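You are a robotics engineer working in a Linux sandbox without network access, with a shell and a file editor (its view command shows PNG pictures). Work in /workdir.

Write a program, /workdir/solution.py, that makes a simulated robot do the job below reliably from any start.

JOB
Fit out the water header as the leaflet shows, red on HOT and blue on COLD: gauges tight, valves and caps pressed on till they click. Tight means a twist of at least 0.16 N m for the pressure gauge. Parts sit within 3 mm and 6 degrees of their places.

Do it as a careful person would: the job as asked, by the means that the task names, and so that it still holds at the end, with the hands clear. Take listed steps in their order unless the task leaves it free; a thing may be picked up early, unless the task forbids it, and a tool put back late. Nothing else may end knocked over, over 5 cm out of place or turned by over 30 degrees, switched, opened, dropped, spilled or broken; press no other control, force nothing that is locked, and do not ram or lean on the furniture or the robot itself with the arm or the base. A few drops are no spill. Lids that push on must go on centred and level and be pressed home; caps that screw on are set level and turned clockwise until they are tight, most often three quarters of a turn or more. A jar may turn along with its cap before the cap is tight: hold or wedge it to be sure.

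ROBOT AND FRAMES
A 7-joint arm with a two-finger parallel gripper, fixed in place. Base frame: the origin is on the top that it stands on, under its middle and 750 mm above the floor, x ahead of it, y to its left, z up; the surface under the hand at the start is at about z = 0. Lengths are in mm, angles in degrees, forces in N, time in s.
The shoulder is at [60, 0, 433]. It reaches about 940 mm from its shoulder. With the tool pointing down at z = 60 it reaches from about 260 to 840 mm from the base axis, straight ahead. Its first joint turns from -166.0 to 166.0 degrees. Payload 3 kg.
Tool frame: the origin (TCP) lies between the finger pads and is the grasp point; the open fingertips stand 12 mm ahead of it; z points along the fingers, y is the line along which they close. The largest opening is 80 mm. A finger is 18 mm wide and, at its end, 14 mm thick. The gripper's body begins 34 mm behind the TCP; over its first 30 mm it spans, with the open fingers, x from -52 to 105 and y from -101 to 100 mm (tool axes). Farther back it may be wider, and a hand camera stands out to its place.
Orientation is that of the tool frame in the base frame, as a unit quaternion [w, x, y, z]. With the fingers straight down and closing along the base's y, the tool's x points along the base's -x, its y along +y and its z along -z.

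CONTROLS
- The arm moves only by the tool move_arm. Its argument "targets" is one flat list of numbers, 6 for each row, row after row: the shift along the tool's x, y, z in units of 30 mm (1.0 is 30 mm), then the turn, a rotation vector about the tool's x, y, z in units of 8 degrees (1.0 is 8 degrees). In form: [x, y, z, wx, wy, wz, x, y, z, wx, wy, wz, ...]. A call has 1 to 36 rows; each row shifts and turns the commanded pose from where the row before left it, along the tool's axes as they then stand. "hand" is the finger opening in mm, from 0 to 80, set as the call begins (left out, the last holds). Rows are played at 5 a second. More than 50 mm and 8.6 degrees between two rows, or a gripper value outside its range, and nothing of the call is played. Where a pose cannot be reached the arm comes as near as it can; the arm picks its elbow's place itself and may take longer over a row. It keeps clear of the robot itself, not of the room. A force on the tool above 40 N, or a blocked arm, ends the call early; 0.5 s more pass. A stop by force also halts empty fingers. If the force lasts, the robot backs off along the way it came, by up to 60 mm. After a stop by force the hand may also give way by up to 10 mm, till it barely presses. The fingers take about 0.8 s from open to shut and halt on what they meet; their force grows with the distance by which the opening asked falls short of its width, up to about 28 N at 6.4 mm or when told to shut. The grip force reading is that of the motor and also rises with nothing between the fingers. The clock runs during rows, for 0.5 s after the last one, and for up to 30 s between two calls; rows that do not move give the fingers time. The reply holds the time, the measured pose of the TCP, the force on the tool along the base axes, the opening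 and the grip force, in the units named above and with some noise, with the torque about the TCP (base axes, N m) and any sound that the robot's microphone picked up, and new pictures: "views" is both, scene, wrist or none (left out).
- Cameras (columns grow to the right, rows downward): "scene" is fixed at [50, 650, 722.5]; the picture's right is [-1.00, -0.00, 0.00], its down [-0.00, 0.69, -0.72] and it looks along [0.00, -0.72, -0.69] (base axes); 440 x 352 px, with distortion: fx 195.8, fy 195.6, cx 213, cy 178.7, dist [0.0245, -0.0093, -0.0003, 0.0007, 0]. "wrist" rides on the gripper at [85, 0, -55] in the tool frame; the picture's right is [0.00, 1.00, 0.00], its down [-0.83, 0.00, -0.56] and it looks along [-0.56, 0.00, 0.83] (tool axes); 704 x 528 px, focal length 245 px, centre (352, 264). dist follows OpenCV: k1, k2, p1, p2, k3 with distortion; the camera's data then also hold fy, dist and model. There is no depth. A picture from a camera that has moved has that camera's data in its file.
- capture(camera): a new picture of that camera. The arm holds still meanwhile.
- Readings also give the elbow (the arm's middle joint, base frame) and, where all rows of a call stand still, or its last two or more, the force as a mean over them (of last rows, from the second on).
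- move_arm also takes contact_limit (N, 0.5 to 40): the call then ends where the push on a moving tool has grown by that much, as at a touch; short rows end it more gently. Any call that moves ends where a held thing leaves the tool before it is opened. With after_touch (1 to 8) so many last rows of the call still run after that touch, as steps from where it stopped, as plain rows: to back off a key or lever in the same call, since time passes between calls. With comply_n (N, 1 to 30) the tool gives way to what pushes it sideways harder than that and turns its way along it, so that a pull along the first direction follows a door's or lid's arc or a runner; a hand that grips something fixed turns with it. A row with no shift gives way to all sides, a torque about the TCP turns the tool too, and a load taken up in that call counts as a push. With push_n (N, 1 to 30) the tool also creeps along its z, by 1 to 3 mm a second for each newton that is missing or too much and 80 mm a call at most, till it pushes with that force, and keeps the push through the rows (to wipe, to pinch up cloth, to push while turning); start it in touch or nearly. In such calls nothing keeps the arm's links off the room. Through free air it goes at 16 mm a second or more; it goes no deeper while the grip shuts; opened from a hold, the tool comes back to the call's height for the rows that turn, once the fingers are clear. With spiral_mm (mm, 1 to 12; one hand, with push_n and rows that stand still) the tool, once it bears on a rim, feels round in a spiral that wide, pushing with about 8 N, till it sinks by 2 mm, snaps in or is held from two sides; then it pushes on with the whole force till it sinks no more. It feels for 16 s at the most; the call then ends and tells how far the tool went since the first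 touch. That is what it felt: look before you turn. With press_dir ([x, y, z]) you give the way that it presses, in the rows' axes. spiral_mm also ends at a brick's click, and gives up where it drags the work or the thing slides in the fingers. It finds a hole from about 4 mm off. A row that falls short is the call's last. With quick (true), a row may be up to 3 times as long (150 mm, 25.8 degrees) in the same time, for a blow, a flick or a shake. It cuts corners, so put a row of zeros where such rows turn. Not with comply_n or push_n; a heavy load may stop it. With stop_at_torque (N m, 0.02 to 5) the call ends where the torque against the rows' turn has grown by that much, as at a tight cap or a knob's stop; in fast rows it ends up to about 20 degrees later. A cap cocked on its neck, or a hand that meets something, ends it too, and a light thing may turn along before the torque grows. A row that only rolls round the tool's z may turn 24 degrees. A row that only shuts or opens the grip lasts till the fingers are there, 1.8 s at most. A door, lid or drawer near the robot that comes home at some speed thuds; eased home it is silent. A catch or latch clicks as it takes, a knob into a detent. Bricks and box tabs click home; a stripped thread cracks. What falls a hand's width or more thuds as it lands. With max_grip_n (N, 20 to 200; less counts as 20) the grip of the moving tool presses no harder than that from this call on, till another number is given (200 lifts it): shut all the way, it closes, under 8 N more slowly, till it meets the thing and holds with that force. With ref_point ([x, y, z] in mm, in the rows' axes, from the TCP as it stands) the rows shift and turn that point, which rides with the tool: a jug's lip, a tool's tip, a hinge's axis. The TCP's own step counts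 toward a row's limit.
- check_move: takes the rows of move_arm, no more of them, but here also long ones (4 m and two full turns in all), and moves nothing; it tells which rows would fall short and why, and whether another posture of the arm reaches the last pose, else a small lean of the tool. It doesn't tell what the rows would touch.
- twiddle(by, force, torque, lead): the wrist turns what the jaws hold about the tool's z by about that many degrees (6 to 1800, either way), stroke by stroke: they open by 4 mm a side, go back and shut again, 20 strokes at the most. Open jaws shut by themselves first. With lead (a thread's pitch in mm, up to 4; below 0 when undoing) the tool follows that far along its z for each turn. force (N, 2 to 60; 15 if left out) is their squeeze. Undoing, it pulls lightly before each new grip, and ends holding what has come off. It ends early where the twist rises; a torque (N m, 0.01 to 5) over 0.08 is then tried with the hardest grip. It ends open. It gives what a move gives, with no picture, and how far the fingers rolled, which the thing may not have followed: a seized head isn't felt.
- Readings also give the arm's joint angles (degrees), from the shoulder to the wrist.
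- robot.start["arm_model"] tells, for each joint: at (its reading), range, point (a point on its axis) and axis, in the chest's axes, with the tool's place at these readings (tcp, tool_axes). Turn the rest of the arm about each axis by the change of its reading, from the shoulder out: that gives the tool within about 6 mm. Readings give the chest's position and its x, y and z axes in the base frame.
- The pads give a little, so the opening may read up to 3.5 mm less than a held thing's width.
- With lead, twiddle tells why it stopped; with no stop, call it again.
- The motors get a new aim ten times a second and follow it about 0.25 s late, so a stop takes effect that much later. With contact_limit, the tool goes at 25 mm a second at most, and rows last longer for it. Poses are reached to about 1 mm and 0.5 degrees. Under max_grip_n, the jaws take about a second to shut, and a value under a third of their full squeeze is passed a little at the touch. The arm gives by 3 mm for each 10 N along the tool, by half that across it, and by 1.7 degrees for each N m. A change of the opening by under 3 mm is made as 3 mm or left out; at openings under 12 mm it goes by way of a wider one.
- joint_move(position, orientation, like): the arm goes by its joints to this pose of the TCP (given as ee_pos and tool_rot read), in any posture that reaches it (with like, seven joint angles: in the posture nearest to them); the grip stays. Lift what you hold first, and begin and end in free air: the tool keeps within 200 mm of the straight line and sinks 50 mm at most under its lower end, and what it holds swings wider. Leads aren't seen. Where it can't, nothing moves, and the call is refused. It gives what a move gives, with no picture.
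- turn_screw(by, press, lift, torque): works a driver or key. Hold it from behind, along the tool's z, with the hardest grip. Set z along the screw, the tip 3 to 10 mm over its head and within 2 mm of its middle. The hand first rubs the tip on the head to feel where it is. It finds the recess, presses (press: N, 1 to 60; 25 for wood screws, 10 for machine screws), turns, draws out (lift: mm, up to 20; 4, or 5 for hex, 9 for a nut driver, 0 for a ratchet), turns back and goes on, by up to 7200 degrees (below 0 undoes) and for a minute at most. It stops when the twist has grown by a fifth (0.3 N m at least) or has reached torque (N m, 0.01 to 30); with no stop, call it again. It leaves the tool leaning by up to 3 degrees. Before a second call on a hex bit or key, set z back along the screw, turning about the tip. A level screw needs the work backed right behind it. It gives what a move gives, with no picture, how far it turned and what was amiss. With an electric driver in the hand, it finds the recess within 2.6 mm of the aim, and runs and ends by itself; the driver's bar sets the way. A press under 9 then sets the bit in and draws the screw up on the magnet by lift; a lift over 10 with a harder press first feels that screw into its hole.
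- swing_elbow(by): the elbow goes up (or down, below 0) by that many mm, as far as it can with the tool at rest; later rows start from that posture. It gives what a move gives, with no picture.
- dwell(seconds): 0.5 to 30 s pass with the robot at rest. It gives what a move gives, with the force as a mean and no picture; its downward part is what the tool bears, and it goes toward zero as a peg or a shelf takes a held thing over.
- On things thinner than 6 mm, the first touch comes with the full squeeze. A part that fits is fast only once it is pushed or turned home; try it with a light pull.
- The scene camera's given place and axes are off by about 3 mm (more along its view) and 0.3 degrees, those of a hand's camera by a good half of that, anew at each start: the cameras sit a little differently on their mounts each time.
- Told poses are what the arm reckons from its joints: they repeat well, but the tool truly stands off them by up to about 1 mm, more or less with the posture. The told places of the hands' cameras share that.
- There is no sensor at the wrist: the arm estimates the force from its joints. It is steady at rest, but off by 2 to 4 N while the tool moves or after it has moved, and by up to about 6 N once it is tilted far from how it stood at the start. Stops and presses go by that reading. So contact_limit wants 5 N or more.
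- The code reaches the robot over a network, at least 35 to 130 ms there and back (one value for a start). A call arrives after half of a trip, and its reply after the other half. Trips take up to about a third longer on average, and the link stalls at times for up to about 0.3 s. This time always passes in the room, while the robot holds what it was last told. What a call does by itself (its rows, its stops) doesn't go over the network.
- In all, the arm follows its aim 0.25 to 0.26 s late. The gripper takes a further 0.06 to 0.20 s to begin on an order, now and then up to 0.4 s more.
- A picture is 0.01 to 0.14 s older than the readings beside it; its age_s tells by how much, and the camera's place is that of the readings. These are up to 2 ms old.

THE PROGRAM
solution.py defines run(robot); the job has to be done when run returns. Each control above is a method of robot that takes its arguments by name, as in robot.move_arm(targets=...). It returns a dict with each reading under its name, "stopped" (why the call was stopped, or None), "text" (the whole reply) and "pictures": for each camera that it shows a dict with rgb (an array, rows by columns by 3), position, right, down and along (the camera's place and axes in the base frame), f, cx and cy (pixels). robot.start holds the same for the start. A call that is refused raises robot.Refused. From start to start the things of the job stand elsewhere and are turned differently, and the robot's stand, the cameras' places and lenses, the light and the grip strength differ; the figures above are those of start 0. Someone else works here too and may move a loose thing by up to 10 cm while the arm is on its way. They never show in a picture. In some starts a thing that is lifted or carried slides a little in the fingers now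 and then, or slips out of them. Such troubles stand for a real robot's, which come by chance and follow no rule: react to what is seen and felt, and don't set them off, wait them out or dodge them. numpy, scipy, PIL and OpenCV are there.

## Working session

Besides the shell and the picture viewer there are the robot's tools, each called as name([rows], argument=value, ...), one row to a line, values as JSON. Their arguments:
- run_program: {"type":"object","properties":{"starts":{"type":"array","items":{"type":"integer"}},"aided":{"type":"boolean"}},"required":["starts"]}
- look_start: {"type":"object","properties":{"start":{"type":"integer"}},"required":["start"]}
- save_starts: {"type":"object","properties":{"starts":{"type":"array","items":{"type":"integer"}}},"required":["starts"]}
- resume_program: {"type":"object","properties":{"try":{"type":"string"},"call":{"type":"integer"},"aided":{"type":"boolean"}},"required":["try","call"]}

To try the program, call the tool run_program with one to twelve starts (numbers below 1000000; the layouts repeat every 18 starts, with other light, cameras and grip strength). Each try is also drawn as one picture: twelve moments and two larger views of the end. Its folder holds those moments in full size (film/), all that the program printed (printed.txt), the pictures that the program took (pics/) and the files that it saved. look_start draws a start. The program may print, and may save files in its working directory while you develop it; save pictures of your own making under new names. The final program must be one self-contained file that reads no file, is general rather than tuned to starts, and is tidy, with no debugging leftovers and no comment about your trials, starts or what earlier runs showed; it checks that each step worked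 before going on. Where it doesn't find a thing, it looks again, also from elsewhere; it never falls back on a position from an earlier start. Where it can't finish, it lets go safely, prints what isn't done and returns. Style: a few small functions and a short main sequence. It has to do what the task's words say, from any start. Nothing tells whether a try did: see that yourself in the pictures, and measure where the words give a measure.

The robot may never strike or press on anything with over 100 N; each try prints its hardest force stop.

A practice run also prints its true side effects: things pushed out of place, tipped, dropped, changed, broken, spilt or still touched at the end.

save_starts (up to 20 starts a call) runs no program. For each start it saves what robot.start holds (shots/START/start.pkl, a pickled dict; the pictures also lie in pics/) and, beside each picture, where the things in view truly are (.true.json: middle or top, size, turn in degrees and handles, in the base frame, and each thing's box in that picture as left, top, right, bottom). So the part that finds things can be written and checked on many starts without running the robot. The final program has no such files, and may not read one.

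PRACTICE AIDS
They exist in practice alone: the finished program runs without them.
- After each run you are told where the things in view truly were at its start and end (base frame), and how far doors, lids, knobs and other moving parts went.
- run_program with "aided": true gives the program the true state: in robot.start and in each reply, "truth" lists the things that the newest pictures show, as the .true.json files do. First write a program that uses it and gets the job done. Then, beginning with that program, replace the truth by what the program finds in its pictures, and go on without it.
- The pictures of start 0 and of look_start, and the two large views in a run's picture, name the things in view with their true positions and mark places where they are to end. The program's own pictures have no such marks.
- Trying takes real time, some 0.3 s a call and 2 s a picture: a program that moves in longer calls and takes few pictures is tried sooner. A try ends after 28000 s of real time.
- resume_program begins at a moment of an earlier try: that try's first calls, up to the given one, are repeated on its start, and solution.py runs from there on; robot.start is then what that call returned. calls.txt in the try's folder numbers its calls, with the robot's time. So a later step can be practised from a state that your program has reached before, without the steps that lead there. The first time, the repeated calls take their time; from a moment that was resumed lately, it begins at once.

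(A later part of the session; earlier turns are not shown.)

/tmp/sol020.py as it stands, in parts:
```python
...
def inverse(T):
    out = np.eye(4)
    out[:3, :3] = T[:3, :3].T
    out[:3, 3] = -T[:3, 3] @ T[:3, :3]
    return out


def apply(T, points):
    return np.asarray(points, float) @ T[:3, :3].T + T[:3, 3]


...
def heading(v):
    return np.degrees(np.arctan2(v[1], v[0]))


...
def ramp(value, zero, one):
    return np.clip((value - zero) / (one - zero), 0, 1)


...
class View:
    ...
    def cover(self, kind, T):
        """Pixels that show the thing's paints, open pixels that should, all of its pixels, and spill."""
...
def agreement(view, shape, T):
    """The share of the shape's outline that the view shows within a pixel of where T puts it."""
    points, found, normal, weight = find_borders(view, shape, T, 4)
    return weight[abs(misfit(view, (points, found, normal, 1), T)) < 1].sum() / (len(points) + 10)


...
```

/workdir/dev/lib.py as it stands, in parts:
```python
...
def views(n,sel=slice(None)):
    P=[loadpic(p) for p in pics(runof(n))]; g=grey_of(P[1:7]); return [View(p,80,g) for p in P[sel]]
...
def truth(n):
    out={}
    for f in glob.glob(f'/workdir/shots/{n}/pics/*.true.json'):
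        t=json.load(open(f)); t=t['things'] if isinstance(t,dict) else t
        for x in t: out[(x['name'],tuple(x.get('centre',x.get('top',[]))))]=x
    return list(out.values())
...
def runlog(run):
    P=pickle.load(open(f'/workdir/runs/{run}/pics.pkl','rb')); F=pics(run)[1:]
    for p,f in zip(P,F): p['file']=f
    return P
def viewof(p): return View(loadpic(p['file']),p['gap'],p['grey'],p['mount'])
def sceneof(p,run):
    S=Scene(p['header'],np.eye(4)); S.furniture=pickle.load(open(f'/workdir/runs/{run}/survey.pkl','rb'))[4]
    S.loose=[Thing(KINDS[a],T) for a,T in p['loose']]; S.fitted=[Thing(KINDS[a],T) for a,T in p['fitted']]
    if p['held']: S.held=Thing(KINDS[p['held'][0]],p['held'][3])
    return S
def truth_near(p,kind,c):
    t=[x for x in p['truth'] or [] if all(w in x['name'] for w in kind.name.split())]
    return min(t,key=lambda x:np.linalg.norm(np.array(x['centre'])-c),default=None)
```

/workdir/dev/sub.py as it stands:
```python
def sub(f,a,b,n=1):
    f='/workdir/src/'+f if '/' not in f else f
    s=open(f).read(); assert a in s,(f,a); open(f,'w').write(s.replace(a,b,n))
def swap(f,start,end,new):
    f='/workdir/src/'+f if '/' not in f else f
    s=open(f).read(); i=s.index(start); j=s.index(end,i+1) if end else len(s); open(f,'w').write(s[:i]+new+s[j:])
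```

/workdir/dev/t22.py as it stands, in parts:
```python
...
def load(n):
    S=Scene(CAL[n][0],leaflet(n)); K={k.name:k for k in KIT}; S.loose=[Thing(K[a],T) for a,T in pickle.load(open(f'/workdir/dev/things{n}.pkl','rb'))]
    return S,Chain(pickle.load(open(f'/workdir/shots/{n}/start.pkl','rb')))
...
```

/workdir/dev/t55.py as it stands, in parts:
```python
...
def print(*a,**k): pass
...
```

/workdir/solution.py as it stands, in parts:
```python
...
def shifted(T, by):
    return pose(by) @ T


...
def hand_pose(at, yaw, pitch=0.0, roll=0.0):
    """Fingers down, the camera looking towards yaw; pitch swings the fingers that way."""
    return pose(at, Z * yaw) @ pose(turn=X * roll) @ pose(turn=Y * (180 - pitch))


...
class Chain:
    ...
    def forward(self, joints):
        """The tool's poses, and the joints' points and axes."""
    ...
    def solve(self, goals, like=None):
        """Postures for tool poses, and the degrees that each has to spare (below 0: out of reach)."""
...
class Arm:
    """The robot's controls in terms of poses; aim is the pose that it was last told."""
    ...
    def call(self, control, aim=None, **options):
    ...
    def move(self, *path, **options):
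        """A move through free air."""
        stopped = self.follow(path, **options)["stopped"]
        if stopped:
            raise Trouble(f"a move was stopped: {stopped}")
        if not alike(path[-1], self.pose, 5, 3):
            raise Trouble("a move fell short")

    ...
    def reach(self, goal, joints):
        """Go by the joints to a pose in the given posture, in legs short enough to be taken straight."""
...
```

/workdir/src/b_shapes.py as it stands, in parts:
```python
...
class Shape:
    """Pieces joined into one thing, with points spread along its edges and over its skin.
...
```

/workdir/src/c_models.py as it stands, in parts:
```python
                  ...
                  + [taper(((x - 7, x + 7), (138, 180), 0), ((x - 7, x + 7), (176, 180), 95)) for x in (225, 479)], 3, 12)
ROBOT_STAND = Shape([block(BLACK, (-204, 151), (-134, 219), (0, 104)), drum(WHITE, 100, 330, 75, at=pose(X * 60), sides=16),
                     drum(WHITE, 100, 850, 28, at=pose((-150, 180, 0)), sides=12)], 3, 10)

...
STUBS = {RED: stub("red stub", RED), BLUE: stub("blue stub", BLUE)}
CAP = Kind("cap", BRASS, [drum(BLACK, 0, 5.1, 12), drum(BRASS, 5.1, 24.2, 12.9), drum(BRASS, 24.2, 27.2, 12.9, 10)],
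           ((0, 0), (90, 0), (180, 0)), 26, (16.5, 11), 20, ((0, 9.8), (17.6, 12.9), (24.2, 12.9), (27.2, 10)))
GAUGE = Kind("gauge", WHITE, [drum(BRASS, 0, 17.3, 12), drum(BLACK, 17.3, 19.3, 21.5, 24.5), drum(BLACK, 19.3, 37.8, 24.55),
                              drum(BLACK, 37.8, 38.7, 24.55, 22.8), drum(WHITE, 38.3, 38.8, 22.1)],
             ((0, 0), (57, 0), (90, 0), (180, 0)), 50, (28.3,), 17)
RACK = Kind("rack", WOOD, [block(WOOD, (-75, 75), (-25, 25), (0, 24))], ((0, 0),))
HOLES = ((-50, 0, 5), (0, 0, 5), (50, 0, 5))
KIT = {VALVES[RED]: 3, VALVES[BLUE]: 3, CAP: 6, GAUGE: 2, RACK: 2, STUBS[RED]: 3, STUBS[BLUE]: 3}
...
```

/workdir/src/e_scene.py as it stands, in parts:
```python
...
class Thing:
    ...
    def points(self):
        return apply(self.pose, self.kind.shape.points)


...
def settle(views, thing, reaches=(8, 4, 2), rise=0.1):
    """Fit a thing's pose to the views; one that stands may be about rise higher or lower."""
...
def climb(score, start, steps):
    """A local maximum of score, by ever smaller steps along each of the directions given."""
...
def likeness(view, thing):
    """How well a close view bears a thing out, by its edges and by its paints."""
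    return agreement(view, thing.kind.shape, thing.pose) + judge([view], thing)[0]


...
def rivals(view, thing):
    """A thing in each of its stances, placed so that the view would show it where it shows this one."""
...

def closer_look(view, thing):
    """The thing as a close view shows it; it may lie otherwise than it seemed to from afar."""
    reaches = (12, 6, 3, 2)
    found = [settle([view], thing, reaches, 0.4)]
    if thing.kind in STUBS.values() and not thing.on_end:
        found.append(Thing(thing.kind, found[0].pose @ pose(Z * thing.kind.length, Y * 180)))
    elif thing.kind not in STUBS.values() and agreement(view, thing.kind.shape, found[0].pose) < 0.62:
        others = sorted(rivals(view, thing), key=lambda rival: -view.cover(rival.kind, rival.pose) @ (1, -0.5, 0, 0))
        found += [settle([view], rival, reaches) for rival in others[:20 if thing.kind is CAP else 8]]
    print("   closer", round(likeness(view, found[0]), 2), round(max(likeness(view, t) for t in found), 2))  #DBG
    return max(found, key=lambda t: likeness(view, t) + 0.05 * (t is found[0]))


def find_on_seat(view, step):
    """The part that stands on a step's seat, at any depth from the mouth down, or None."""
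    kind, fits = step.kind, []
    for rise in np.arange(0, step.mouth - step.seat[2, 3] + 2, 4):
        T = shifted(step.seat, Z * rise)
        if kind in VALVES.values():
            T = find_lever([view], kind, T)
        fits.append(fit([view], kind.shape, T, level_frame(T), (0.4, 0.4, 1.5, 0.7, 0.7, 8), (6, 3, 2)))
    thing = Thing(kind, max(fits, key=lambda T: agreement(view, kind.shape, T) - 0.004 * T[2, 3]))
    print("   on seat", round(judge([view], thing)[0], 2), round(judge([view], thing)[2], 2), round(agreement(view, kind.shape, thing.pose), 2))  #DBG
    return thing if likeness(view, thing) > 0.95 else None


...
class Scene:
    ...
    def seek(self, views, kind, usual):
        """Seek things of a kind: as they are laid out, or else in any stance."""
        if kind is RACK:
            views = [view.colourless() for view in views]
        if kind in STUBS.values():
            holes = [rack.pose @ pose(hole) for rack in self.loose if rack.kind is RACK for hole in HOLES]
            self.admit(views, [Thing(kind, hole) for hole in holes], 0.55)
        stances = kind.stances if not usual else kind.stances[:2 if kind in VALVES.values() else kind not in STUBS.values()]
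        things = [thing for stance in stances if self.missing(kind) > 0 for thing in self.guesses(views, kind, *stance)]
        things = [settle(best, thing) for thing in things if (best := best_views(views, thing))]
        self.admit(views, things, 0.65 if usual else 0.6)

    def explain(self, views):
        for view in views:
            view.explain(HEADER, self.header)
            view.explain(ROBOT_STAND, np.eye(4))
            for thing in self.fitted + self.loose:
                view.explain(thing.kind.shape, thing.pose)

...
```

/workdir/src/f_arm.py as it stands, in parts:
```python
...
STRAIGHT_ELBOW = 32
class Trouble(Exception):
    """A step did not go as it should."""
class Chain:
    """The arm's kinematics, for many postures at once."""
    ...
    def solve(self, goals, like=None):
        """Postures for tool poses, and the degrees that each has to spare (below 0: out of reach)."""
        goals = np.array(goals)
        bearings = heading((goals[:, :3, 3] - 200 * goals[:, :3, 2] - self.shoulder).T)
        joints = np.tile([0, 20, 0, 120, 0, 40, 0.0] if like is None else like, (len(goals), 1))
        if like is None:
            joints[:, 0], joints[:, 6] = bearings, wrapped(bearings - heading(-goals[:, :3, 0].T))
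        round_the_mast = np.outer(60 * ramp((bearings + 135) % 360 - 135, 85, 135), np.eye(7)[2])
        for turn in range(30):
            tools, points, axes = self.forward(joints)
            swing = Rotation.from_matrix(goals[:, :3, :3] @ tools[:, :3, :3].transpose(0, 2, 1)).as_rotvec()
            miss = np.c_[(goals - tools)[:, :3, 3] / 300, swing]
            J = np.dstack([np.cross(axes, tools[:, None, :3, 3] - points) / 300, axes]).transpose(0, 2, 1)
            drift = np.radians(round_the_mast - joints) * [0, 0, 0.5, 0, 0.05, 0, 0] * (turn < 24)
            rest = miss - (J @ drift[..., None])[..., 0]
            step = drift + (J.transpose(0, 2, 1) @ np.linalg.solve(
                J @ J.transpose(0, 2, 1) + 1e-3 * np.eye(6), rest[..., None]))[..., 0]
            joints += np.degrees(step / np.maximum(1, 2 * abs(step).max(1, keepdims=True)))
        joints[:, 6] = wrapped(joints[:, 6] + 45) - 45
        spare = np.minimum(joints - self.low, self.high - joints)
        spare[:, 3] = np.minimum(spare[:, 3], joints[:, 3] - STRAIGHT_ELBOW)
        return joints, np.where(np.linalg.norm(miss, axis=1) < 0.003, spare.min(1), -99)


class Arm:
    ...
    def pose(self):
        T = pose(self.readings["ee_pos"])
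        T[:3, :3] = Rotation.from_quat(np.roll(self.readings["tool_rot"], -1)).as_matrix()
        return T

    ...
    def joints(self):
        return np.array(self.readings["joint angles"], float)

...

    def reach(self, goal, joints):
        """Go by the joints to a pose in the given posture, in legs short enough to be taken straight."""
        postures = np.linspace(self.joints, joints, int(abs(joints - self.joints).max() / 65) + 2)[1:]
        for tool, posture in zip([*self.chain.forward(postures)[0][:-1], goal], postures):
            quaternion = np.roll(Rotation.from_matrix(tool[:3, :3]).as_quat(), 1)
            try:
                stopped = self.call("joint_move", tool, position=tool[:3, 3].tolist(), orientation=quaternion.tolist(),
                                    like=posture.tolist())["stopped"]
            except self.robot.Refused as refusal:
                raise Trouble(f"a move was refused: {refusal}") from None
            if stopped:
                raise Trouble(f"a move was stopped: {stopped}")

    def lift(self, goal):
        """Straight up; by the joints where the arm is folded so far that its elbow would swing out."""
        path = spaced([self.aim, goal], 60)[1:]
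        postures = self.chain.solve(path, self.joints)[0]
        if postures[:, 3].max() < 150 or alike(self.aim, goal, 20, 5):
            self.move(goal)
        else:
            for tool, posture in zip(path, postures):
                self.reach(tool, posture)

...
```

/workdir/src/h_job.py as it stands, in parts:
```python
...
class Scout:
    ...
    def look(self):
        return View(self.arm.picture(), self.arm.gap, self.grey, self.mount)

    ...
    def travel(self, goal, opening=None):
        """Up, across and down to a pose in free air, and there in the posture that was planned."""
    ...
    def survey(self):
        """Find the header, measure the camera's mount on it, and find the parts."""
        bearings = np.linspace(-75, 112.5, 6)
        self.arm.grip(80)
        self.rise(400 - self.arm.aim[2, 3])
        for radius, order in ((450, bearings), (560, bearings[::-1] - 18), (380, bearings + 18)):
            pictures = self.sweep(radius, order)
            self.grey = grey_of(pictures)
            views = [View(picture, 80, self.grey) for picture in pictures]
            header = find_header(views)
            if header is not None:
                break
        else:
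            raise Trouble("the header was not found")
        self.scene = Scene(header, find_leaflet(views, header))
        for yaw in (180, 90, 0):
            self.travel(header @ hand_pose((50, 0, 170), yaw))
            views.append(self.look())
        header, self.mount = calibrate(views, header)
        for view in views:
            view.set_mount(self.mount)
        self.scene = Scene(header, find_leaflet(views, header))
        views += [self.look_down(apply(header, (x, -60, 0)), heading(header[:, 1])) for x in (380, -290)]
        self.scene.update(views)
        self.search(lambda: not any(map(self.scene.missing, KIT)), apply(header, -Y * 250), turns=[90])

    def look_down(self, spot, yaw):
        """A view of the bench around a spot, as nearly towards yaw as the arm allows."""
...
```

```bash
cd /workdir; for r in runs/02[67]_* runs/030_*; do grep -B3 -A12 '^   foot 6[67].* mouth 68' $r/log.txt | cut -c1-170 | grep -v twiddle; done | head -70; sed -n '/call 13[01]\b/p' runs/030_start8/calls.txt | head
```

```text
   site [0.36 0.55 0.03]
 #52 move_arm {} t 101.6 p [164.   42.8 109.4] F [0.7, 0.0, -0.3] gap 49.1 j [-32  30   0 135   1  15 -34]  
 #53 move_arm {'contact_limit': 7} t 103.8 p [164.5  43.   99.6] F [1.0, -0.8, -1.1] gap 49.1 j [-32  32   0 134   1  14 -34] stopped in row 8: the force on the tool chan
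   foot 66.58183852995325 mouth 68.0 seat 56.0
 #54 move_arm {} t 104.9 p [164.1  43.  124.3] F [2.0, -2.6, -1.5] gap 49.1 j [-32  28   0 136   1  17 -34]  
 #55 move_arm {} t 106.3 p [164.8  43.2 130.8] F [0.6, -0.4, -3.2] gap 49.1 j [-32  27   0 136   1  16 -35]  
 #56 move_arm {} t 107.2 p [164.2  43.2 116.7] F [1.7, -1.2, -1.7] gap 49.1 j [-32  29   0 136   1  15 -35]  
 #57 picture 14
   held gauge [-0.   -0.01  0.05] [0.06 1.07 0.13] 1.23 1.23
   site [0.26 0.54 0.02]
 #58 move_arm {} t 108.9 p [163.9  44.2 109.5] F [0.8, -1.6, 0.5] gap 49.1 j [-32  30   0 135   1  14 -35]  
 #59 move_arm {'contact_limit': 7} t 111.0 p [163.7  43.7 100.5] F [1.2, -1.2, 1.7] gap 49.1 j [-32  32   0 135   1  13 -35] stopped in row 8: the force on the tool chang
 #60 move_arm {'push_n': 9, 'spiral_mm': 5, 'press_dir': [0.009378052892415136, -0.0014271341973910179, 0.9999550066937662]} t 114.1 p [164.8  42.2  93.1] F [0.7, 0.2, 1.
   foot 60.03550061227613 mouth 68.0 seat 56.0
   site [-0.12  0.42 -0.26]
 #52 move_arm {} t 103.1 p [164.9  41.7 108.6] F [1.3, 1.0, -0.5] gap 49.3 j [-38  33   1 129  -1  18 -34]  
 #53 move_arm {'contact_limit': 7} t 105.1 p [164.5  41.2  99.8] F [1.4, 1.3, -1.8] gap 49.3 j [-38  34   1 129  -1  17 -34] stopped in row 7: the force on the tool chang
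   foot 67.08280136696396 mouth 68.0 seat 55.999999999999986
 #54 move_arm {} t 106.2 p [164.6  41.9 123.2] F [1.8, 0.7, -1.7] gap 49.3 j [-38  30   1 130  -1  19 -34]  
 #55 move_arm {} t 107.6 p [165.2  41.9 130. ] F [0.2, 1.7, -2.0] gap 49.3 j [-38  29   1 131  -1  19 -34]  
 #56 move_arm {} t 108.6 p [165.3  42.  116.2] F [0.2, 0.1, -1.7] gap 49.3 j [-38  32   1 130  -1  18 -34]  
 #57 picture 14
   held gauge [ 0.01  0.02 -0.01] [ 0.03  0.03 -0.89] 1.37 1.37
   site [-0.24  0.46 -0.22]
 #58 move_arm {} t 109.8 p [165.3  41.8 107.5] F [0.9, 0.1, -0.7] gap 49.3 j [-38  33   1 130  -1  17 -34]  
 #59 move_arm {'contact_limit': 7} t 111.8 p [164.5  41.3  99. ] F [0.7, 1.2, -0.5] gap 49.3 j [-38  34   1 129  -1  16 -34] stopped in row 7: the force on the tool chang
 #60 move_arm {'push_n': 9, 'spiral_mm': 5, 'press_dir': [0.017033863043554316, -0.0006280554922721389, 0.9998547159743324]} t 129.4 p [164.5  41.5  92.5] F [0.8, 1.4, 11
   foot 59.79434769597698 mouth 68.0 seat 55.999999999999986
--
   site [-0.01  0.25 -0.15]
 #84 move_arm {} t 246.4 p [164.8 -42.3 108.1] F [1.7, -0.1, -1.7] gap 48.4 j [-44  27   0 142   2  10 -44]  
 #85 move_arm {'contact_limit': 7} t 248.3 p [164.7 -42.1  98.7] F [1.5, 0.8, -1.5] gap 48.4 j [-44  29   0 141   2   9 -44] stopped in row 7: the force on the tool chang
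   foot 66.230110243355 mouth 68.0 seat 55.999999999999986
 #86 move_arm {} t 249.4 p [164.9 -42.  123.5] F [1.4, 0.2, -1.7] gap 48.4 j [-43  25   0 142   2  12 -44]  
 #87 move_arm {} t 250.8 p [165.8 -42.3 131.2] F [2.0, -1.0, -1.8] gap 48.4 j [-44  23   1 143   1  13 -45]  
 #88 move_arm {} t 251.8 p [165.6 -41.9 117.1] F [1.1, -1.4, -1.0] gap 48.4 j [-44  26   1 142   1  12 -45]  
 #89 picture 18
   held gauge [ 0.03  0.02 -0.02] [ 0.1  -0.    1.26] 1.53 1.53
   site [ 0.3   0.47 -0.3 ]
 #90 move_arm {} t 253.0 p [164.9 -41.5 108.9] F [0.6, 0.3, -0.2] gap 48.4 j [-44  27   1 142   1  11 -45]  
 #91 move_arm {'contact_limit': 7} t 255.2 p [164.5 -41.8  99.4] F [0.0, 1.4, 1.5] gap 48.4 j [-44  29   1 141   1  10 -45] stopped in row 8: the force on the tool change
 #92 move_arm {'push_n': 9, 'spiral_mm': 5, 'press_dir': [0.014652589002434421, -0.003758976492601707, 0.9998855793195807]} t 257.6 p [164.3 -42.1  92.8] F [0.3, 0.6, 0.3
   foot 60.34893912614095 mouth 68.0 seat 55.999999999999986
```

```bash
cd /workdir; tail -12 runs/030_start3/log.txt | cut -c1-300; tail -8 runs/030_start3/calls.txt | cut -c1-400; cat runs/030_start3/printed.txt | tail; cat dev/exp7.py
```

```text
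 #28 picture 9
 #29 joint_move {} t 38.6 p [413.8 449.6 211.1] F [-0.7, 1.1, 0.1] gap 79.9 j [ 53  24  -1 120  -4  39  10]  
 #30 joint_move {} t 40.8 p [580.1 379.2 269.7] F [0.1, -0.5, 0.1] gap 79.9 j [ 38  30   0 100 -10  57 -46]  
 #31 move_arm {} t 41.7 p [579.9 379.5 269.9] F [0.4, -0.2, 0.2] gap 79.9 j [ 38  30   0 100 -10  57 -46]  
 #32 picture 10
 #33 move_arm {} t 43.7 p [580.1 380.1 420.4] F [-0.1, -0.4, -0.8] gap 79.9 j [ 37  21   2  90  -9  75 -49]  
 #34 joint_move {} t 45.6 p [205.4 508.9 449.4] F [0.4, 1.0, -0.3] gap 79.9 j [ 54  -1  19 115   4  71  -6]  
Stopped: a move was refused: it found no way there; nothing moved. Not done: all steps
 #35 joint_move {} t 47.7 p [240.1 330.5 299.8] F [0.6, 1.0, 0.4] gap 79.9 j [ 60 -17   1 159   1  38 -29]  
 #36 move_arm {} t 48.7 p [240.1 330.7 299.8] F [0.7, 1.0, 0.4] gap 79.9 j [ 60 -17   1 159   1  38 -29]  
 #37 picture 11
calls 37 t 48.7 cpu 5
30 40.8 s joint_move
31 41.7 s move_arm
32 41.8 s capture
33 43.7 s move_arm
34 45.6 s joint_move
35 47.7 s joint_move
36 48.7 s move_arm
37 48.8 s capture
Stopped: a move was refused: it found no way there; nothing moved. Not done: all steps
calls 37 t 48.7 cpu 5

import pickle,re,time
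def run(robot):
    arm=Arm(robot); rng=np.random.default_rng(0); out=[]
    arm.grip(44)
    t0=time.time()
    for centre in [(200,240),(215,0),(200,-160),(0,290),(0,-240)]:
        b=heading(np.array(centre)-[60,0])
        T=hand_pose((*(np.array([60,0])+unit(np.array(centre)-[60,0.])*340),230),b,0)
        arm.move(shifted(arm.aim,Z*(330-arm.aim[2,3])))
        try:
            arm.reach(shifted(T,Z*100),arm.chain.solve([shifted(T,Z*100)])[0][0]); arm.move(T)
        except Trouble as e: print(e); continue
        for k in range(60):
            at=np.r_[np.array(centre)+rng.uniform(-50,50,2),20]
            G=hand_pose(at,b+rng.uniform(-130,130),rng.choice([-45,-30,-15,0,15,30,45]))
            q,sp=arm.chain.solve([G,shifted(G,Z*170)])
            if sp.min()<3: continue
            path=[arm.aim]+[shifted(G,Z*z) for z in np.arange(170,-1,-5)]
            rows=[np.r_[apply(inverse(A), B[:3, 3]) / 30, turn_between(A, B) / 8] for A, B in zip(path, path[1:])]
            try: r=robot.check_move(targets=np.ravel(rows).tolist())
            except robot.Refused as e: print('refused',e); continue
            out.append((G,q[0],r['text']))
            if len(out)<4: print({k:str(v)[:300] for k,v in r.items()})
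    pickle.dump(out,open('chk.pkl','wb')); print(len(out),time.time()-t0)
```

```bash
cd /workdir; cat dev/t19.py; cat > dev/t56.py <<'E'
exec(open('/workdir/dev/lib.py').read())
for n in range(18):
    r=[(t['name'][:12],t['centre'][:2],round(heading(np.array(t['centre'])-[60,0,0]))) for t in truth(n) if abs(heading(np.array(t['centre'])-[60,0,0]))>80]
    print(n,r)
E
OMP_NUM_THREADS=1 python3 dev/t56.py
```

```text
exec(open('/workdir/dev/lib.py').read())
import time
for n in eval(sys.argv[1]):
    f=f'/workdir/dev/things{n}.pkl'
    S=Scene(CAL[n][0],leaflet(n))
    if not os.path.exists(f):
        S.update(cviews(n,slice(1,10))); pickle.dump([(t.kind.name,t.pose) for t in S.loose],open(f,'wb'))
    K={k.name:k for k in KIT}; S.loose=[Thing(K[a],T) for a,T in pickle.load(open(f,'rb'))]
    C=Chain(pickle.load(open(f'/workdir/shots/{n}/start.pkl','rb')))
    h=Handler.__new__(Handler); h.scene=S; h.failed=[]; h.parked=[]; h.arm=type('A',(),{'chain':C})
    ST=steps(S.header)
    t0=time.time(); out=[]
    for t in S.loose:
        if t.kind is RACK: continue
        turn=max(i for i,s in enumerate(ST) if s.kind is t.kind)
        o=h.options(t,ST[turn].seat); later=h.options(t,None,[Thing(s.kind,s.seat) for s in ST[:turn]])
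        c=o[0][0]-(8 if t.tilt>45 else 0) if o else 99
        cl=later[0][0] if later else 99
        if c>6 or cl>14: out.append(f'{t.kind.name} h{apply(inverse(S.header),t.centre)[:2].round()} r{np.linalg.norm(t.centre[:2]-[60,0]):.0f}'+(f' c{o[0][0]:.0f} p{o[0][1].way[2]} w{o[0][1].width:.0f} {"D" if o[0][2] else ""}' if o else ' NONE')+f' L{cl:.0f}')
    print(n,len(S.loose),[t.centre[2].round() for t in S.loose if 'stub' in t.kind.name and t.centre[2]<44],round(time.time()-t0,1),' | '.join(out))
0 [('red pipe stu', [108.0, 287.0], 81), ('test cap', [-44.0, 380.0], 105), ('red valve', [107.0, 422.0], 84)]
1 []
2 [('red pipe stu', [131.0, 484.0], 82), ('red pipe stu', [95.0, 520.0], 86), ('test cap', [42.0, 329.0], 93), ('red valve', [93.0, 632.0], 87), ('test cap', [-63.0, 400.0], 107)]
3 [('red pipe stu', [108.0, 277.0], 80), ('red pipe stu', [62.0, 295.0], 90), ('red pipe stu', [16.0, 314.0], 98), ('test cap', [-128.0, 371.0], 117), ('red valve', [15.0, 415.0], 96), ('red valve', [-218.0, 403.0], 125), ('test cap', [-76.0, 395.0], 109)]
4 []
5 [('test cap', [-55.0, 263.0], 114)]
6 [('test cap', [42.0, 334.0], 93)]
7 []
8 []
9 []
10 [('blue valve', [105.0, -281.0], -81)]
11 [('red valve', [106.0, 504.0], 85)]
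12 [('blue valve', [90.0, -385.0], -86)]
13 [('red valve', [115.0, 334.0], 81)]
14 []
15 []
16 [('red valve', [13.0, 426.0], 96), ('test cap', [79.0, 447.0], 88)]
17 []
```

```bash
cd /workdir; cat > dev/exp8.py <<'E'

import re
np.set_printoptions(precision=1,suppress=True,linewidth=200)
def run(robot):
    arm=Arm(robot); ch=arm.chain
    arm.move(shifted(arm.aim,Z*(420-arm.aim[2,3])))
    def jm(T,like):
        q=np.roll(Rotation.from_matrix(T[:3,:3]).as_quat(),1)
        o=dict(like=list(map(float,like))) if like is not None else {}
        try:
            r=arm.call('joint_move',T,position=T[:3,3].tolist(),orientation=q.tolist(),**o); return 'ok '+str(np.round(arm.joints).astype(int))+str(r['stopped'] or '')+' elbow '+str(np.round(r['elbow']))
        except robot.Refused as e: return 'REFUSED '+str(e)[:70]
    home=hand_pose((205,509,440),70,-10); qh=ch.solve([home])[0][0]
    arm.reach(home,qh)
    for at in [(-90,381,420),(-90,381,350),(-128,371,350),(-218,403,350),(-260,500,350),(-55,263,350),(-30,330,420)]:
        for yaw,pitch in ((90,-10),(120,-30),(30,0)):
            T=hand_pose(at,yaw,pitch); q,sp=ch.solve([T]); q=q[0]
            el=ch.forward(q[None])[1][0,3]
            if sp[0]<0: print(at,yaw,pitch,'unreachable'); continue
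            r=jm(T,q); print(at,yaw,pitch,np.round(q).astype(int),np.round(el),r)
            if r.startswith('REF'): print('      free:',jm(T,None))
            r=jm(home,qh)
            if r.startswith('REF'): print('      back:',r,jm(home,None))
E
cat src/*.py dev/exp8.py > solution.py
```

```text
(no output)
```

run_program(starts=[3])

```text
start 3: the program ran to its end; ended at 112 s after 55 calls; force stops 0; side effects: none; picture: runs/031_start3/film.png
truly, at the start (base frame, mm): red pipe stub middle [108.0, 277.0, 45.0], turned -22.0 degrees; red pipe stub middle [62.0, 295.0, 45.0], turned -22.0 degrees; red pipe stub middle [16.0, 314.0, 45.0], turned -22.0 degrees; blue pipe stub middle [470.0, 448.0, 45.0], turned -11.0 degrees; blue pipe stub middle [519.0, 438.0, 45.0], turned -11.0 degrees; blue pipe stub middle [568.0, 429.0, 45.0], turned -11.0 degrees; red valve middle [258.0, 265.0, 11.0], turned -129.0 degrees; test cap middle [-128.0, 371.0, 14.0], turned 98.0 degrees; red valve middle [15.0, 415.0, 11.0], turned 151.0 degrees; test cap middle [333.0, 310.0, 14.0], turned 100.0 degrees; red valve middle [-218.0, 403.0, 11.0], turned 97.0 degrees; test cap middle [-76.0, 395.0, 14.0], turned -128.0 degrees; blue valve middle [672.0, 327.0, 11.0], turned 156.0 degrees; test cap middle [496.0, 316.0, 14.0], turned 55.0 degrees; blue valve middle [521.0, 175.0, 11.0], turned -172.0 degrees; test cap middle [526.0, 249.0, 14.0], turned 29.0 degrees
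truly, at the end (base frame, mm): red pipe stub middle [108.0, 277.0, 45.0], turned -22.0 degrees; red pipe stub middle [62.0, 295.0, 45.0], turned -22.0 degrees; red pipe stub middle [16.0, 314.0, 45.0], turned -22.0 degrees; blue pipe stub middle [470.0, 448.0, 45.0], turned -11.0 degrees; blue pipe stub middle [519.0, 438.0, 45.0], turned -11.0 degrees; blue pipe stub middle [568.0, 429.0, 45.0], turned -11.0 degrees; red valve middle [258.0, 265.0, 11.0], turned -129.0 degrees; test cap middle [-128.0, 371.0, 14.0], turned 98.0 degrees; red valve middle [15.0, 415.0, 11.0], turned 151.0 degrees; test cap middle [333.0, 310.0, 14.0], turned 100.0 degrees; red valve middle [-218.0, 403.0, 11.0], turned 97.0 degrees; test cap middle [-76.0, 395.0, 14.0], turned -128.0 degrees; blue valve middle [672.0, 327.0, 11.0], turned 156.0 degrees; test cap middle [496.0, 316.0, 14.0], turned 55.0 degrees; blue valve middle [521.0, 175.0, 11.0], turned -172.0 degrees; test cap middle [526.0, 249.0, 14.0], turned 29.0 degrees
50  14  48  71] [ 12. -34. 754.] REFUSED it found no way there; nothing moved
      free: ok [102 -17   9 150   4  47  79] elbow [ 51. -19. 759.]
(-128, 371, 350) 90 -10 [ 80 -14  35 142  14  59  15] [ 11.  -2. 756.] REFUSED it found no way there; nothing moved
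      free: ok [158 -15 -42 143  -6  58  31] elbow [103.  42. 754.]
(-128, 371, 350) 120 -30 [ 79   2  39 127  -2  82  -1] [ 24.  83. 747.] ok [ 84   2  33 127  -2  82  -1] elbow [ 23.  82. 747.]
(-128, 371, 350) 30 0 [ 80 -20  37 149  16  48  75] [  3. -37. 752.] REFUSED it found no way there; nothing moved
      free: ok [-16  23 132 148 -22  50 103] elbow [148.  38. 745.]
(-218, 403, 350) 90 -10 [ 78   0  45 129   6  59  30] [ 16.  72. 748.] REFUSED it found no way there; nothing moved
      free: ok [ 38  48  94 126 -42  73  66] elbow [190. 206. 651.]
(-218, 403, 350) 120 -30 [ 81  19  46 111  -9  86  12] [ 25. 162. 714.] ok [ 82  18  45 111  -8  86  12] elbow [ 24. 161. 715.]
(-218, 403, 350) 30 0 [ 77  -6  47 136   5  48  91] [  7.  38. 753.] REFUSED it found no way there; nothing moved
      free: REFUSED it found no way there; nothing moved
(-260, 500, 350) 90 -10 [ 83  22  42 106 -10  66  39] [ 27. 182. 702.] ok [ 83  22  42 106 -10  66  40] elbow [ 26. 182. 702.]
(-260, 500, 350) 120 -30 [ 90  40  44  82 -19  98  16] [  2. 248. 638.] ok [ 91  40  44  82 -20  98  16] elbow [  0. 248. 637.]
(-260, 500, 350) 30 0 [ 81  17  44 114 -15  54 103] [ 27. 158. 717.] ok [ 81  17  44 114 -15  54 102] elbow [ 26. 157. 717.]
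(-55, 263, 350) 90 -10 [ 83 -41  29 163  23  66   3] [   2. -147.  719.] REFUSED it found no way there; nothing moved
      free: ok [156 -50 -46 162 -30  69  48] elbow [270. -29. 681.]
(-55, 263, 350) 120 -30 [ 79 -25  36 150   9  81 -16] [ -2. -63. 747.] REFUSED it found no way there; nothing moved
      free: ok [150 -25 -34 150 -13  81   8] elbow [143.   4. 749.]
(-55, 263, 350) 30 0 [ 86 -49  31 169  27  59  63] [   3. -189.  693.] REFUSED it found no way there; nothing moved
      free: ok [123 -44 -11 170 -10  54  91] elbow [ 162. -128.  715.]
(-30, 330, 420) 90 -10 [ 80 -32  22 148  13  73   3] [ 12. -98. 741.] ok [ 79 -33  23 148  14  73   2] elbow [  8. -99. 740.]
(-30, 330, 420) 120 -30 [ 78 -18  28 136   0  90 -17] [ 16. -23. 756.] ok [ 77 -19  29 136   1  90 -17] elbow [ 13. -25. 755.]
(-30, 330, 420) 30 0 [ 81 -40  23 154  16  64  62] [   6. -137.  724.] REFUSED it found no way there; nothing moved
      free: ok [ 97 -37   8 155   5  62  71] elbow [  65. -126.  734.]
```

```bash
cd /workdir; cat runs/031_start3/printed.txt | head -12
```

```text
(-90, 381, 420) 90 -10 [ 79 -20  29 137  13  71  10] [ 12. -34. 754.] REFUSED it found no way there; nothing moved
      free: ok [ 93 -18  16 138   8  70  14] elbow [ 38. -25. 758.]
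(-90, 381, 420) 120 -30 [ 79  -5  34 123  -1  91  -8] [ 23.  48. 754.] ok [ 79  -5  34 123  -2  91  -8] elbow [ 23.  48. 754.]
(-90, 381, 420) 30 0 [ 79 -27  31 144  16  61  69] [  3. -72. 746.] REFUSED it found no way there; nothing moved
      free: ok [104 -24   7 145   3  59  79] elbow [ 63. -52. 755.]
(-90, 381, 350) 90 -10 [ 80 -14  29 143  12  59  12] [ 19.  -1. 757.] ok [ 79 -14  30 143  12  59  11] elbow [ 17.  -1. 757.]
(-90, 381, 350) 120 -30 [ 79   0  34 128  -4  81  -5] [ 28.  78. 748.] ok [ 85   0  28 128  -4  81  -5] elbow [ 28.  77. 749.]
(-90, 381, 350) 30 0 [ 81 -20  31 150  14  48  71] [ 12. -34. 754.] REFUSED it found no way there; nothing moved
      free: ok [102 -17   9 150   4  47  79] elbow [ 51. -19. 759.]
(-128, 371, 350) 90 -10 [ 80 -14  35 142  14  59  15] [ 11.  -2. 756.] REFUSED it found no way there; nothing moved
      free: ok [158 -15 -42 143  -6  58  31] elbow [103.  42. 754.]
(-128, 371, 350) 120 -30 [ 79   2  39 127  -2  82  -1] [ 24.  83. 747.] ok [ 84   2  33 127  -2  82  -1] elbow [ 23.  82. 747.]
```

View /workdir/runs/031_start3/film.png

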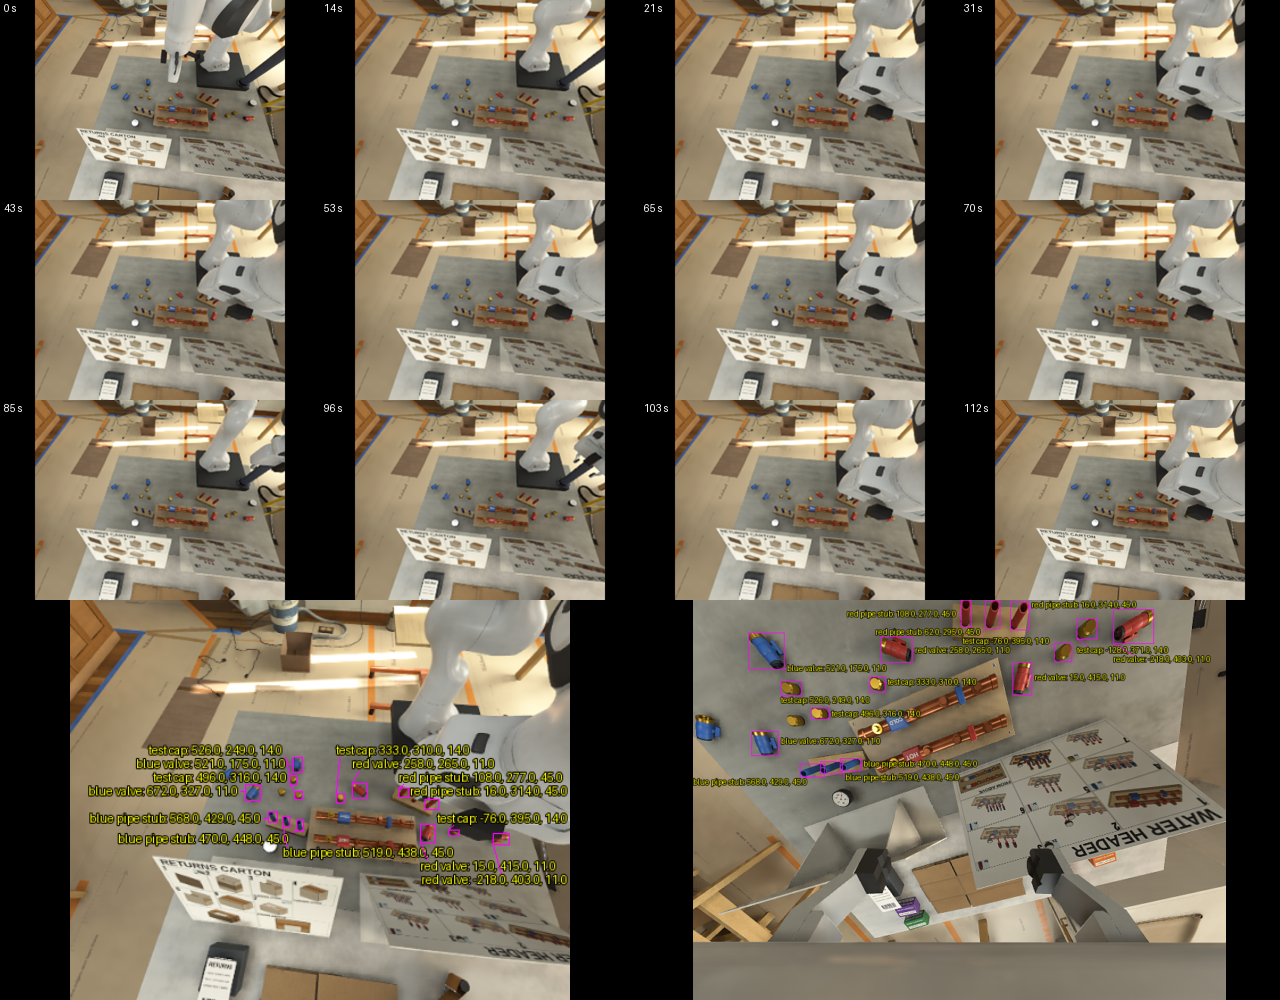

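```bash
cd /workdir; cat > dev/t57.py <<'E'
exec(open('/workdir/dev/lib.py').read())
import re
C=Chain(pickle.load(open('/workdir/shots/3/start.pkl','rb')))
rows=[]
for l in open('/workdir/runs/031_start3/printed.txt'):
    qs=[np.array(x.split(),float) for x in re.findall(r'\[([-\d ]+)\]',l)]
    if not qs: continue
    if 'REFUSED' in l: rows.append((0,qs[0]))
    else: rows.append((1,qs[-1]))
def seg(a,b,m=np.array([-150,180.])):
    a,b=a[:2],b[:2]; t=np.clip((m-a)@(b-a)/((b-a)@(b-a)),0,1); return np.linalg.norm(a+t*(b-a)-m),t
out=[]
for ok,q in rows:
    T,p,ax=C.forward(q[None]); p=p[0]; ax=ax[0]
    d,t=seg(p[3],p[5]); d2,_=seg(p[5]-ax[4]*380,p[5]); 
    out.append((round(d),round(t,2),round(d2),round(seg(p[5]+ax[5]*60-ax[4]*150,p[5]+ax[5]*60)[0]),round(seg(p[5]-ax[5]*60-ax[4]*150,p[5]-ax[5]*60)[0]),ok,q,(p[3]+t*(p[5]-p[3]))[2].round()))
for o in sorted(out,key=lambda o:o[0]): print(*o)
print(C.points,C.axes)
E
OMP_NUM_THREADS=1 python3 dev/t57.py
```

```text
59 0.6 55 26 118 0 [ 77.  -6.  47. 136.   5.  48.  91.] 636.0
77 0.75 71 11 131 0 [ 80. -20.  37. 149.  16.  48.  75.] 606.0
78 0.52 78 58 146 0 [ 78.   0.  45. 129.   6.  59.  30.] 656.0
80 0.77 74 15 133 0 [ 79. -25.  36. 150.   9.  81. -16.] 613.0
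90 0.65 84 27 145 0 [ 80. -14.  35. 142.  14.  59.  15.] 635.0
94 0.74 88 28 148 0 [ 79. -27.  31. 144.  16.  61.  69.] 657.0
100 1.0 100 41 160 0 [ 86. -49.  31. 169.  27.  59.  63.] 556.0
103 0.73 97 37 157 0 [ 81. -20.  31. 150.  14.  48.  71.] 611.0
106 0.95 104 44 164 0 [ 83. -41.  29. 163.  23.  66.   3.] 577.0
109 0.65 103 44 163 0 [ 79. -20.  29. 137.  13.  71.  10.] 680.0
110 0.47 111 85 184 1 [ 84.   2.  33. 127.  -2.  82.  -1.] 664.0
111 0.5 108 75 179 1 [ 79.  -5.  34. 123.  -2.  91.  -8.] 698.0
118 0.62 113 58 174 1 [ 79. -14.  30. 143.  12.  59.  11.] 640.0
118 0.62 112 54 172 1 [ 77. -19.  29. 136.   1.  90. -17.] 684.0
119 0.35 132 131 217 1 [ 82.  18.  45. 111.  -8.  86.  12.] 665.0
122 0.67 120 60 180 1 [ 93. -18.  16. 138.   8.  70.  14.] 675.0
123 0.79 122 62 182 1 [104. -24.   7. 145.   3.  59.  79.] 654.0
123 0.47 123 92 197 1 [ 85.   0.  28. 128.  -4.  81.  -5.] 669.0
123 0.36 136 125 220 1 [ 81.  17.  44. 114. -15.  54. 102.] 661.0
125 0.75 124 64 184 1 [102. -17.   9. 150.   4.  47.  79.] 608.0
125 0.87 122 62 182 0 [ 81. -40.  23. 154.  16.  64.  62.] 643.0
131 0.77 126 66 186 1 [ 79. -33.  23. 148.  14.  73.   2.] 662.0
138 0.73 143 83 202 1 [158. -15. -42. 143.  -6.  58.  31.] 614.0
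139 0.29 156 159 246 1 [ 83.  22.  42. 106. -10.  66.  40.] 663.0
139 0.89 141 81 201 1 [150. -25. -34. 150. -13.  81.   8.] 595.0
140 1.0 140 92 196 1 [123. -44. -11. 170. -10.  54.  91.] 556.0
146 0.91 145 85 205 1 [ 97. -37.   8. 155.   5.  62.  71.] 635.0
148 0.85 152 92 212 1 [-16.  23. 132. 148. -22.  50. 103.] 585.0
155 0.13 189 223 304 1 [ 91.  40.  44.  82. -20.  98.  16.] 628.0
173 1.0 173 123 227 1 [156. -50. -46. 162. -30.  69.  48.] 566.0
201 0.72 216 157 275 1 [ 38.  48.  94. 126. -42.  73.  66.] 585.0
[[ 60.    -0.01 432.8 ]
 [ 60.    -0.01 432.8 ]
 [ 14.09 -45.   742.2 ]
 [ 68.9   14.29 759.  ]
 [306.05 266.84 574.  ]
 [306.05 266.84 574.  ]
 [366.47 330.83 467.  ]] [[ 0.    0.    1.  ]
 [-0.7   0.71  0.  ]
 [-0.15 -0.14  0.98]
 [-0.73  0.68 -0.01]
 [ 0.52  0.56 -0.65]
 [-0.73  0.69  0.  ]
 [-0.   -0.   -1.  ]]
```

```bash
cd /workdir; cat > /tmp/e1.py <<'E'
exec(open('/workdir/dev/sub.py').read())
sub('c_models.py','''ROBOT_STAND = Shape(''','''MAST = np.array([-150.0, 180.0, 0.0])
ROBOT_STAND = Shape(''')
sub('c_models.py','at=pose((-150, 180, 0)), sides=12','at=pose(MAST), sides=12')
sub('f_arm.py','''        round_the_mast = np.outer(60 * ramp((bearings + 135) % 360 - 135, 85, 135), np.eye(7)[2])
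''','''        near_mast = ramp((bearings + 135) % 360 - 135, 85, 125)
''')
sub('f_arm.py','''            drift = np.radians(round_the_mast - joints)''','''            round_the_mast = np.outer(near_mast * np.clip(8 * joints[:, 1], -35, 70), np.eye(7)[2])
            drift = np.radians(round_the_mast - joints)''')
sub('f_arm.py','''        spare[:, 3] = np.minimum(spare[:, 3], joints[:, 3] - STRAIGHT_ELBOW)
        return joints, np.where(np.linalg.norm(miss, axis=1) < 0.003, spare.min(1), -99)''','''        forearm = np.linspace(points[:, 3], points[:, 5], 12)
        off_mast = np.linalg.norm((forearm - MAST)[..., :2], axis=2).min(0) - 122
        spare = np.c_[spare, joints[:, 3] - STRAIGHT_ELBOW, off_mast / 2]
        return joints, np.where(np.linalg.norm(miss, axis=1) < 0.003, spare.min(1), -99)''')
E
cat dev/sub.py; python3 /tmp/e1.py; OMP_NUM_THREADS=1 python3 dev/t19.py '(3,0,2,5,16,6)'
```

```text
def sub(f,a,b,n=1):
    f='/workdir/src/'+f if '/' not in f else f
    s=open(f).read(); assert a in s,(f,a); open(f,'w').write(s.replace(a,b,n))
def swap(f,start,end,new):
    f='/workdir/src/'+f if '/' not in f else f
    s=open(f).read(); i=s.index(start); j=s.index(end,i+1) if end else len(s); open(f,'w').write(s[:i]+new+s[j:])
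3 22 [] 12.6 gauge h[-461. -156.] r429 c7 p-30 w50  L7
0 22 [] 18.2 cap h[-153.   -8.] r340 c6 p0 w26 D L14 | red stub h[-276. -118.] r259 c8 p-30 w16 D L9 | red stub h[-227. -126.] r233 c11 p-45 w16  L11
2 22 [] 25.2 red valve h[ -13. -155.] r249 c28 p-15.0 w25  L28 | red valve h[-228.   80.] r548 c17 p15 w25  L17 | blue valve h[280.  66.] r521 c18 p0 w25  L22 | cap h[ 125. -188.] r225 c7 p-30 w26 D L8 | cap h[-153.   58.] r495 c13 p0 w26 D L99
5 22 [] 18.3 red valve h[-296. -101.] r283 c17 p-45 w25  L17 | cap h[162. -99.] r405 c8 p15 w26 D L14 | cap h[ 46. -98.] r323 c12 p0 w26 D L99 | cap h[-186. -104.] r245 c12 p-30 w26 D L16 | cap h[-212.   74.] r425 c7 p-15 w26 D L11 | cap h[361.  63.] r662 c7 p15 w26 D L10 | cap h[-424. -243.] r286 c6 p30 w26 D L7 | gauge h[ -98. -113.] r242 c14 p30 w50  L14
16 22 [] 19.7 red valve h[-104. -171.] r176 c25 p-45 w25  L25 | blue valve h[281.  80.] r578 c20 p0.0 w25  L20 | cap h[  77. -129.] r286 c6 p-15 w26 D L9 | cap h[  66. -252.] r198 c8 p-45 w26  L8
6 22 [] 14.2 red valve h[  30. -146.] r287 c15 p-30 w25  L15 | red valve h[-244.   76.] r492 c15 p-15 w25  L15 | red valve h[-242. -114.] r313 c14 p-15 w25  L14 | cap h[ -62. -120.] r281 c9 p0 w26 D L16 | cap h[ -32. -242.] r173 c10 p-45 w26  L10 | cap h[193. -98.] r425 c7 p0 w26 D L18
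```

```bash
cd /workdir; cat > /tmp/e2.py <<'E'
exec(open('/workdir/dev/sub.py').read())
swap('f_arm.py','    def reach(self, goal, joints):','    def lift(self, goal):','''    def reach(self, goal, joints):
        """Go by the joints to a pose in the given posture, in legs short enough to be taken straight.
        A leg that is refused is gone along the same way, with the elbow left to the robot."""
        postures = np.linspace(self.joints, joints, int(abs(joints - self.joints).max() / 65) + 2)
        for last, posture, tool in zip(postures, postures[1:], [*self.chain.forward(postures)[0][1:-1], goal]):
            quaternion = np.roll(Rotation.from_matrix(tool[:3, :3]).as_quat(), 1)
            try:
                reply = self.call("joint_move", tool, position=tool[:3, 3].tolist(),
                                  orientation=quaternion.tolist(), like=posture.tolist())
            except self.robot.Refused:
                print("REFUSED", np.round(posture))  #DBG
                self.move(*self.chain.forward(np.linspace(last, posture, 9))[0][1:-1], tool)
                continue
            if reply["stopped"]:
                raise Trouble(f"a move was stopped: {reply['stopped']}")

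''')
sub('h_job.py','''        for yaw in (180, 90, 0):
            self.travel(header @ hand_pose((50, 0, 170), yaw))
            views.append(self.look())
''','''        for yaw in (180, 90, 0):
            with contextlib.suppress(Trouble):
                self.travel(header @ hand_pose((50, 0, 170), yaw))
                views.append(self.look())
''')
sub('h_job.py','''        views += [self.look_down(apply(header, (x, -60, 0)), heading(header[:, 1])) for x in (380, -290)]
''','''        for x in (380, -290):
            with contextlib.suppress(Trouble):
                views.append(self.look_down(apply(header, (x, -60, 0)), heading(header[:, 1])))
''')
# rack
sub('c_models.py','''((0, 0),))
HOLES''','''((0, 0),), 50)
HOLES''')
sub('e_scene.py','''        things = [settle(best, thing) for thing''','''        if kind is RACK:
            things = [Thing(kind, thing.pose @ pose(X * by)) for thing in things for by in range(-24, 25, 12)]
        things = [settle(best, thing) for thing''')
swap('e_scene.py','def closer_look(view, thing):','def find_on_seat(','''def closer_look(view, thing):
    """The thing as a close view shows it; it may lie otherwise than it seemed to from afar."""
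    def score(T):
        return view.cover(kind, T) @ (1, -0.5, 0, 0)

    kind, reaches = thing.kind, (12, 6, 3, 2)
    found = [settle([view], thing, reaches, 0.4)]
    if agreement(view, kind.shape, found[0].pose) < 0.62:
        by = climb(lambda by: score(shifted(thing.pose, by)), 0 * Z, 8 * np.array([X, Y, X + Y, X - Y]))
        others = [] if kind in STUBS.values() else sorted(rivals(view, thing), key=lambda rival: -score(rival.pose))
        others = [Thing(kind, shifted(thing.pose, by))] + others[:20 if kind is CAP else 8]
        found += [settle([view], other, reaches) for other in others]
    if kind in STUBS.values() and not thing.on_end:
        found.append(Thing(kind, found[0].pose @ pose(Z * kind.length, Y * 180)))
    print("   closer", round(likeness(view, found[0]), 2), round(max(likeness(view, t) for t in found), 2))  #DBG
    return max(found, key=lambda t: likeness(view, t) + 0.05 * (t is found[0]))


''')
E
python3 /tmp/e2.py; grep -n -B2 -A1 "closer 1.22" runs/030_start4/log.txt | cut -c1-150
cat > dev/t58.py <<'E'
exec(open('/workdir/dev/lib.py').read())
import builtins,time
def print(*a,**k): pass
P_=builtins.print
for run in sys.argv[1:]:
    P=runlog(run); L=open(f'/workdir/runs/{run}/log.txt').read().split('\n'); errs=[]
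    for n,(a,b) in enumerate(zip(L,L[1:])):
        if 'picture' in a and 'closer' in b:
            i=int(a.split()[-1]); p=P[i-1]; v=viewof(p); S=sceneof(p,run); H=inverse(S.header)
            at=v.tool[:3,3]-Z*65
            th=min(S.loose,key=lambda t:np.linalg.norm(apply(t.pose,Z*t.kind.holds[0] if t.kind.holds and t.on_end else t.kind.middle)-at)+1000*(t.kind is RACK))
            S.loose.remove(th); S.explain([v]); t0=time.time(); u=closer_look(v,th); dt=time.time()-t0
            tr=truth_near(p,th.kind,u.centre)
            e=np.linalg.norm((tr['centre']-u.centre)[:2]) if tr and th.kind is not GAUGE else 0
            if abs(likeness(v,u)-float(b.split()[-1]))>0.03 or (e>3.5 and 'valve' not in th.kind.name) or e>8: P_(run,i,th.kind.name,b,round(likeness(v,u),2),'moved',(u.centre-th.centre).round(1),'err',tr and (tr['centre']-u.centre).round(1),round(dt,2))
E
OMP_NUM_THREADS=1 python3 dev/t58.py 030_start4 027_start15 026_start5
```

```text
757- #613 move_arm {} t 1085.4 p [321.8  41.4 142.8] F [1.3, 0.3, 0.0] gap 34.2 j [  -8   54    0   80    0   47 -150]  
758- #614 picture 82
759:   closer 1.22 1.22
760- #615 move_arm {} t 1086.5 p [327.9  42.5 128.1] F [-1.7, 0.6, 0.5] gap 34.2 j [  -8   56    0   77    0   47 -150]  
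030_start4 51 blue valve    closer 1.65 1.65 1.65 moved [-0.  -0.4 -0.1] err [-49.3 128.2  -2.3] 0.07
030_start4 53 blue valve    closer 1.78 1.78 1.78 moved [-0.3  1.1  0.1] err [150.3  71.5  -1.8] 0.07
030_start4 55 blue valve    closer 1.46 1.46 1.46 moved [-0.8  1.6  1.1] err [207.  268.7 -17.6] 0.08
030_start4 82 blue stub    closer 1.22 1.22 1.37 moved [ 7.8 -6.4  0. ] err [ 4.2 -4.6  0. ] 0.05
030_start4 89 blue stub    closer 0.26 0.26 1.53 moved [ 12.3 -10.4   0. ] err [0.3 0.2 0. ] 0.04
030_start4 98 cap    closer 1.58 1.58 1.58 moved [ 0.5 -0.6 -0.1] err [ 88.7 -47.    0.6] 0.03
027_start15 83 cap    closer 0.01 0.01 0.01 moved [ 0.4  1.  -0. ] err [192.7  17.1   0.4] 0.45
027_start15 90 cap    closer 0.93 0.93 1.55 moved [-1.3 11.9  0. ] err [187.7 180.4   0.4] 0.42
027_start15 91 cap    closer 1.63 1.63 1.63 moved [-1.4  3.6  0. ] err [187.8 180.3   0.4] 0.03
026_start5 49 blue valve    closer 1.52 1.52 1.52 moved [ 1.  -0.2 -0.1] err [-13.9  99.4  -2.5] 0.63
026_start5 81 cap    closer 0.0 0.01 0.0 moved [-0.1 -1.2  0. ] err [-10.6  54.3   0.4] 0.42
```

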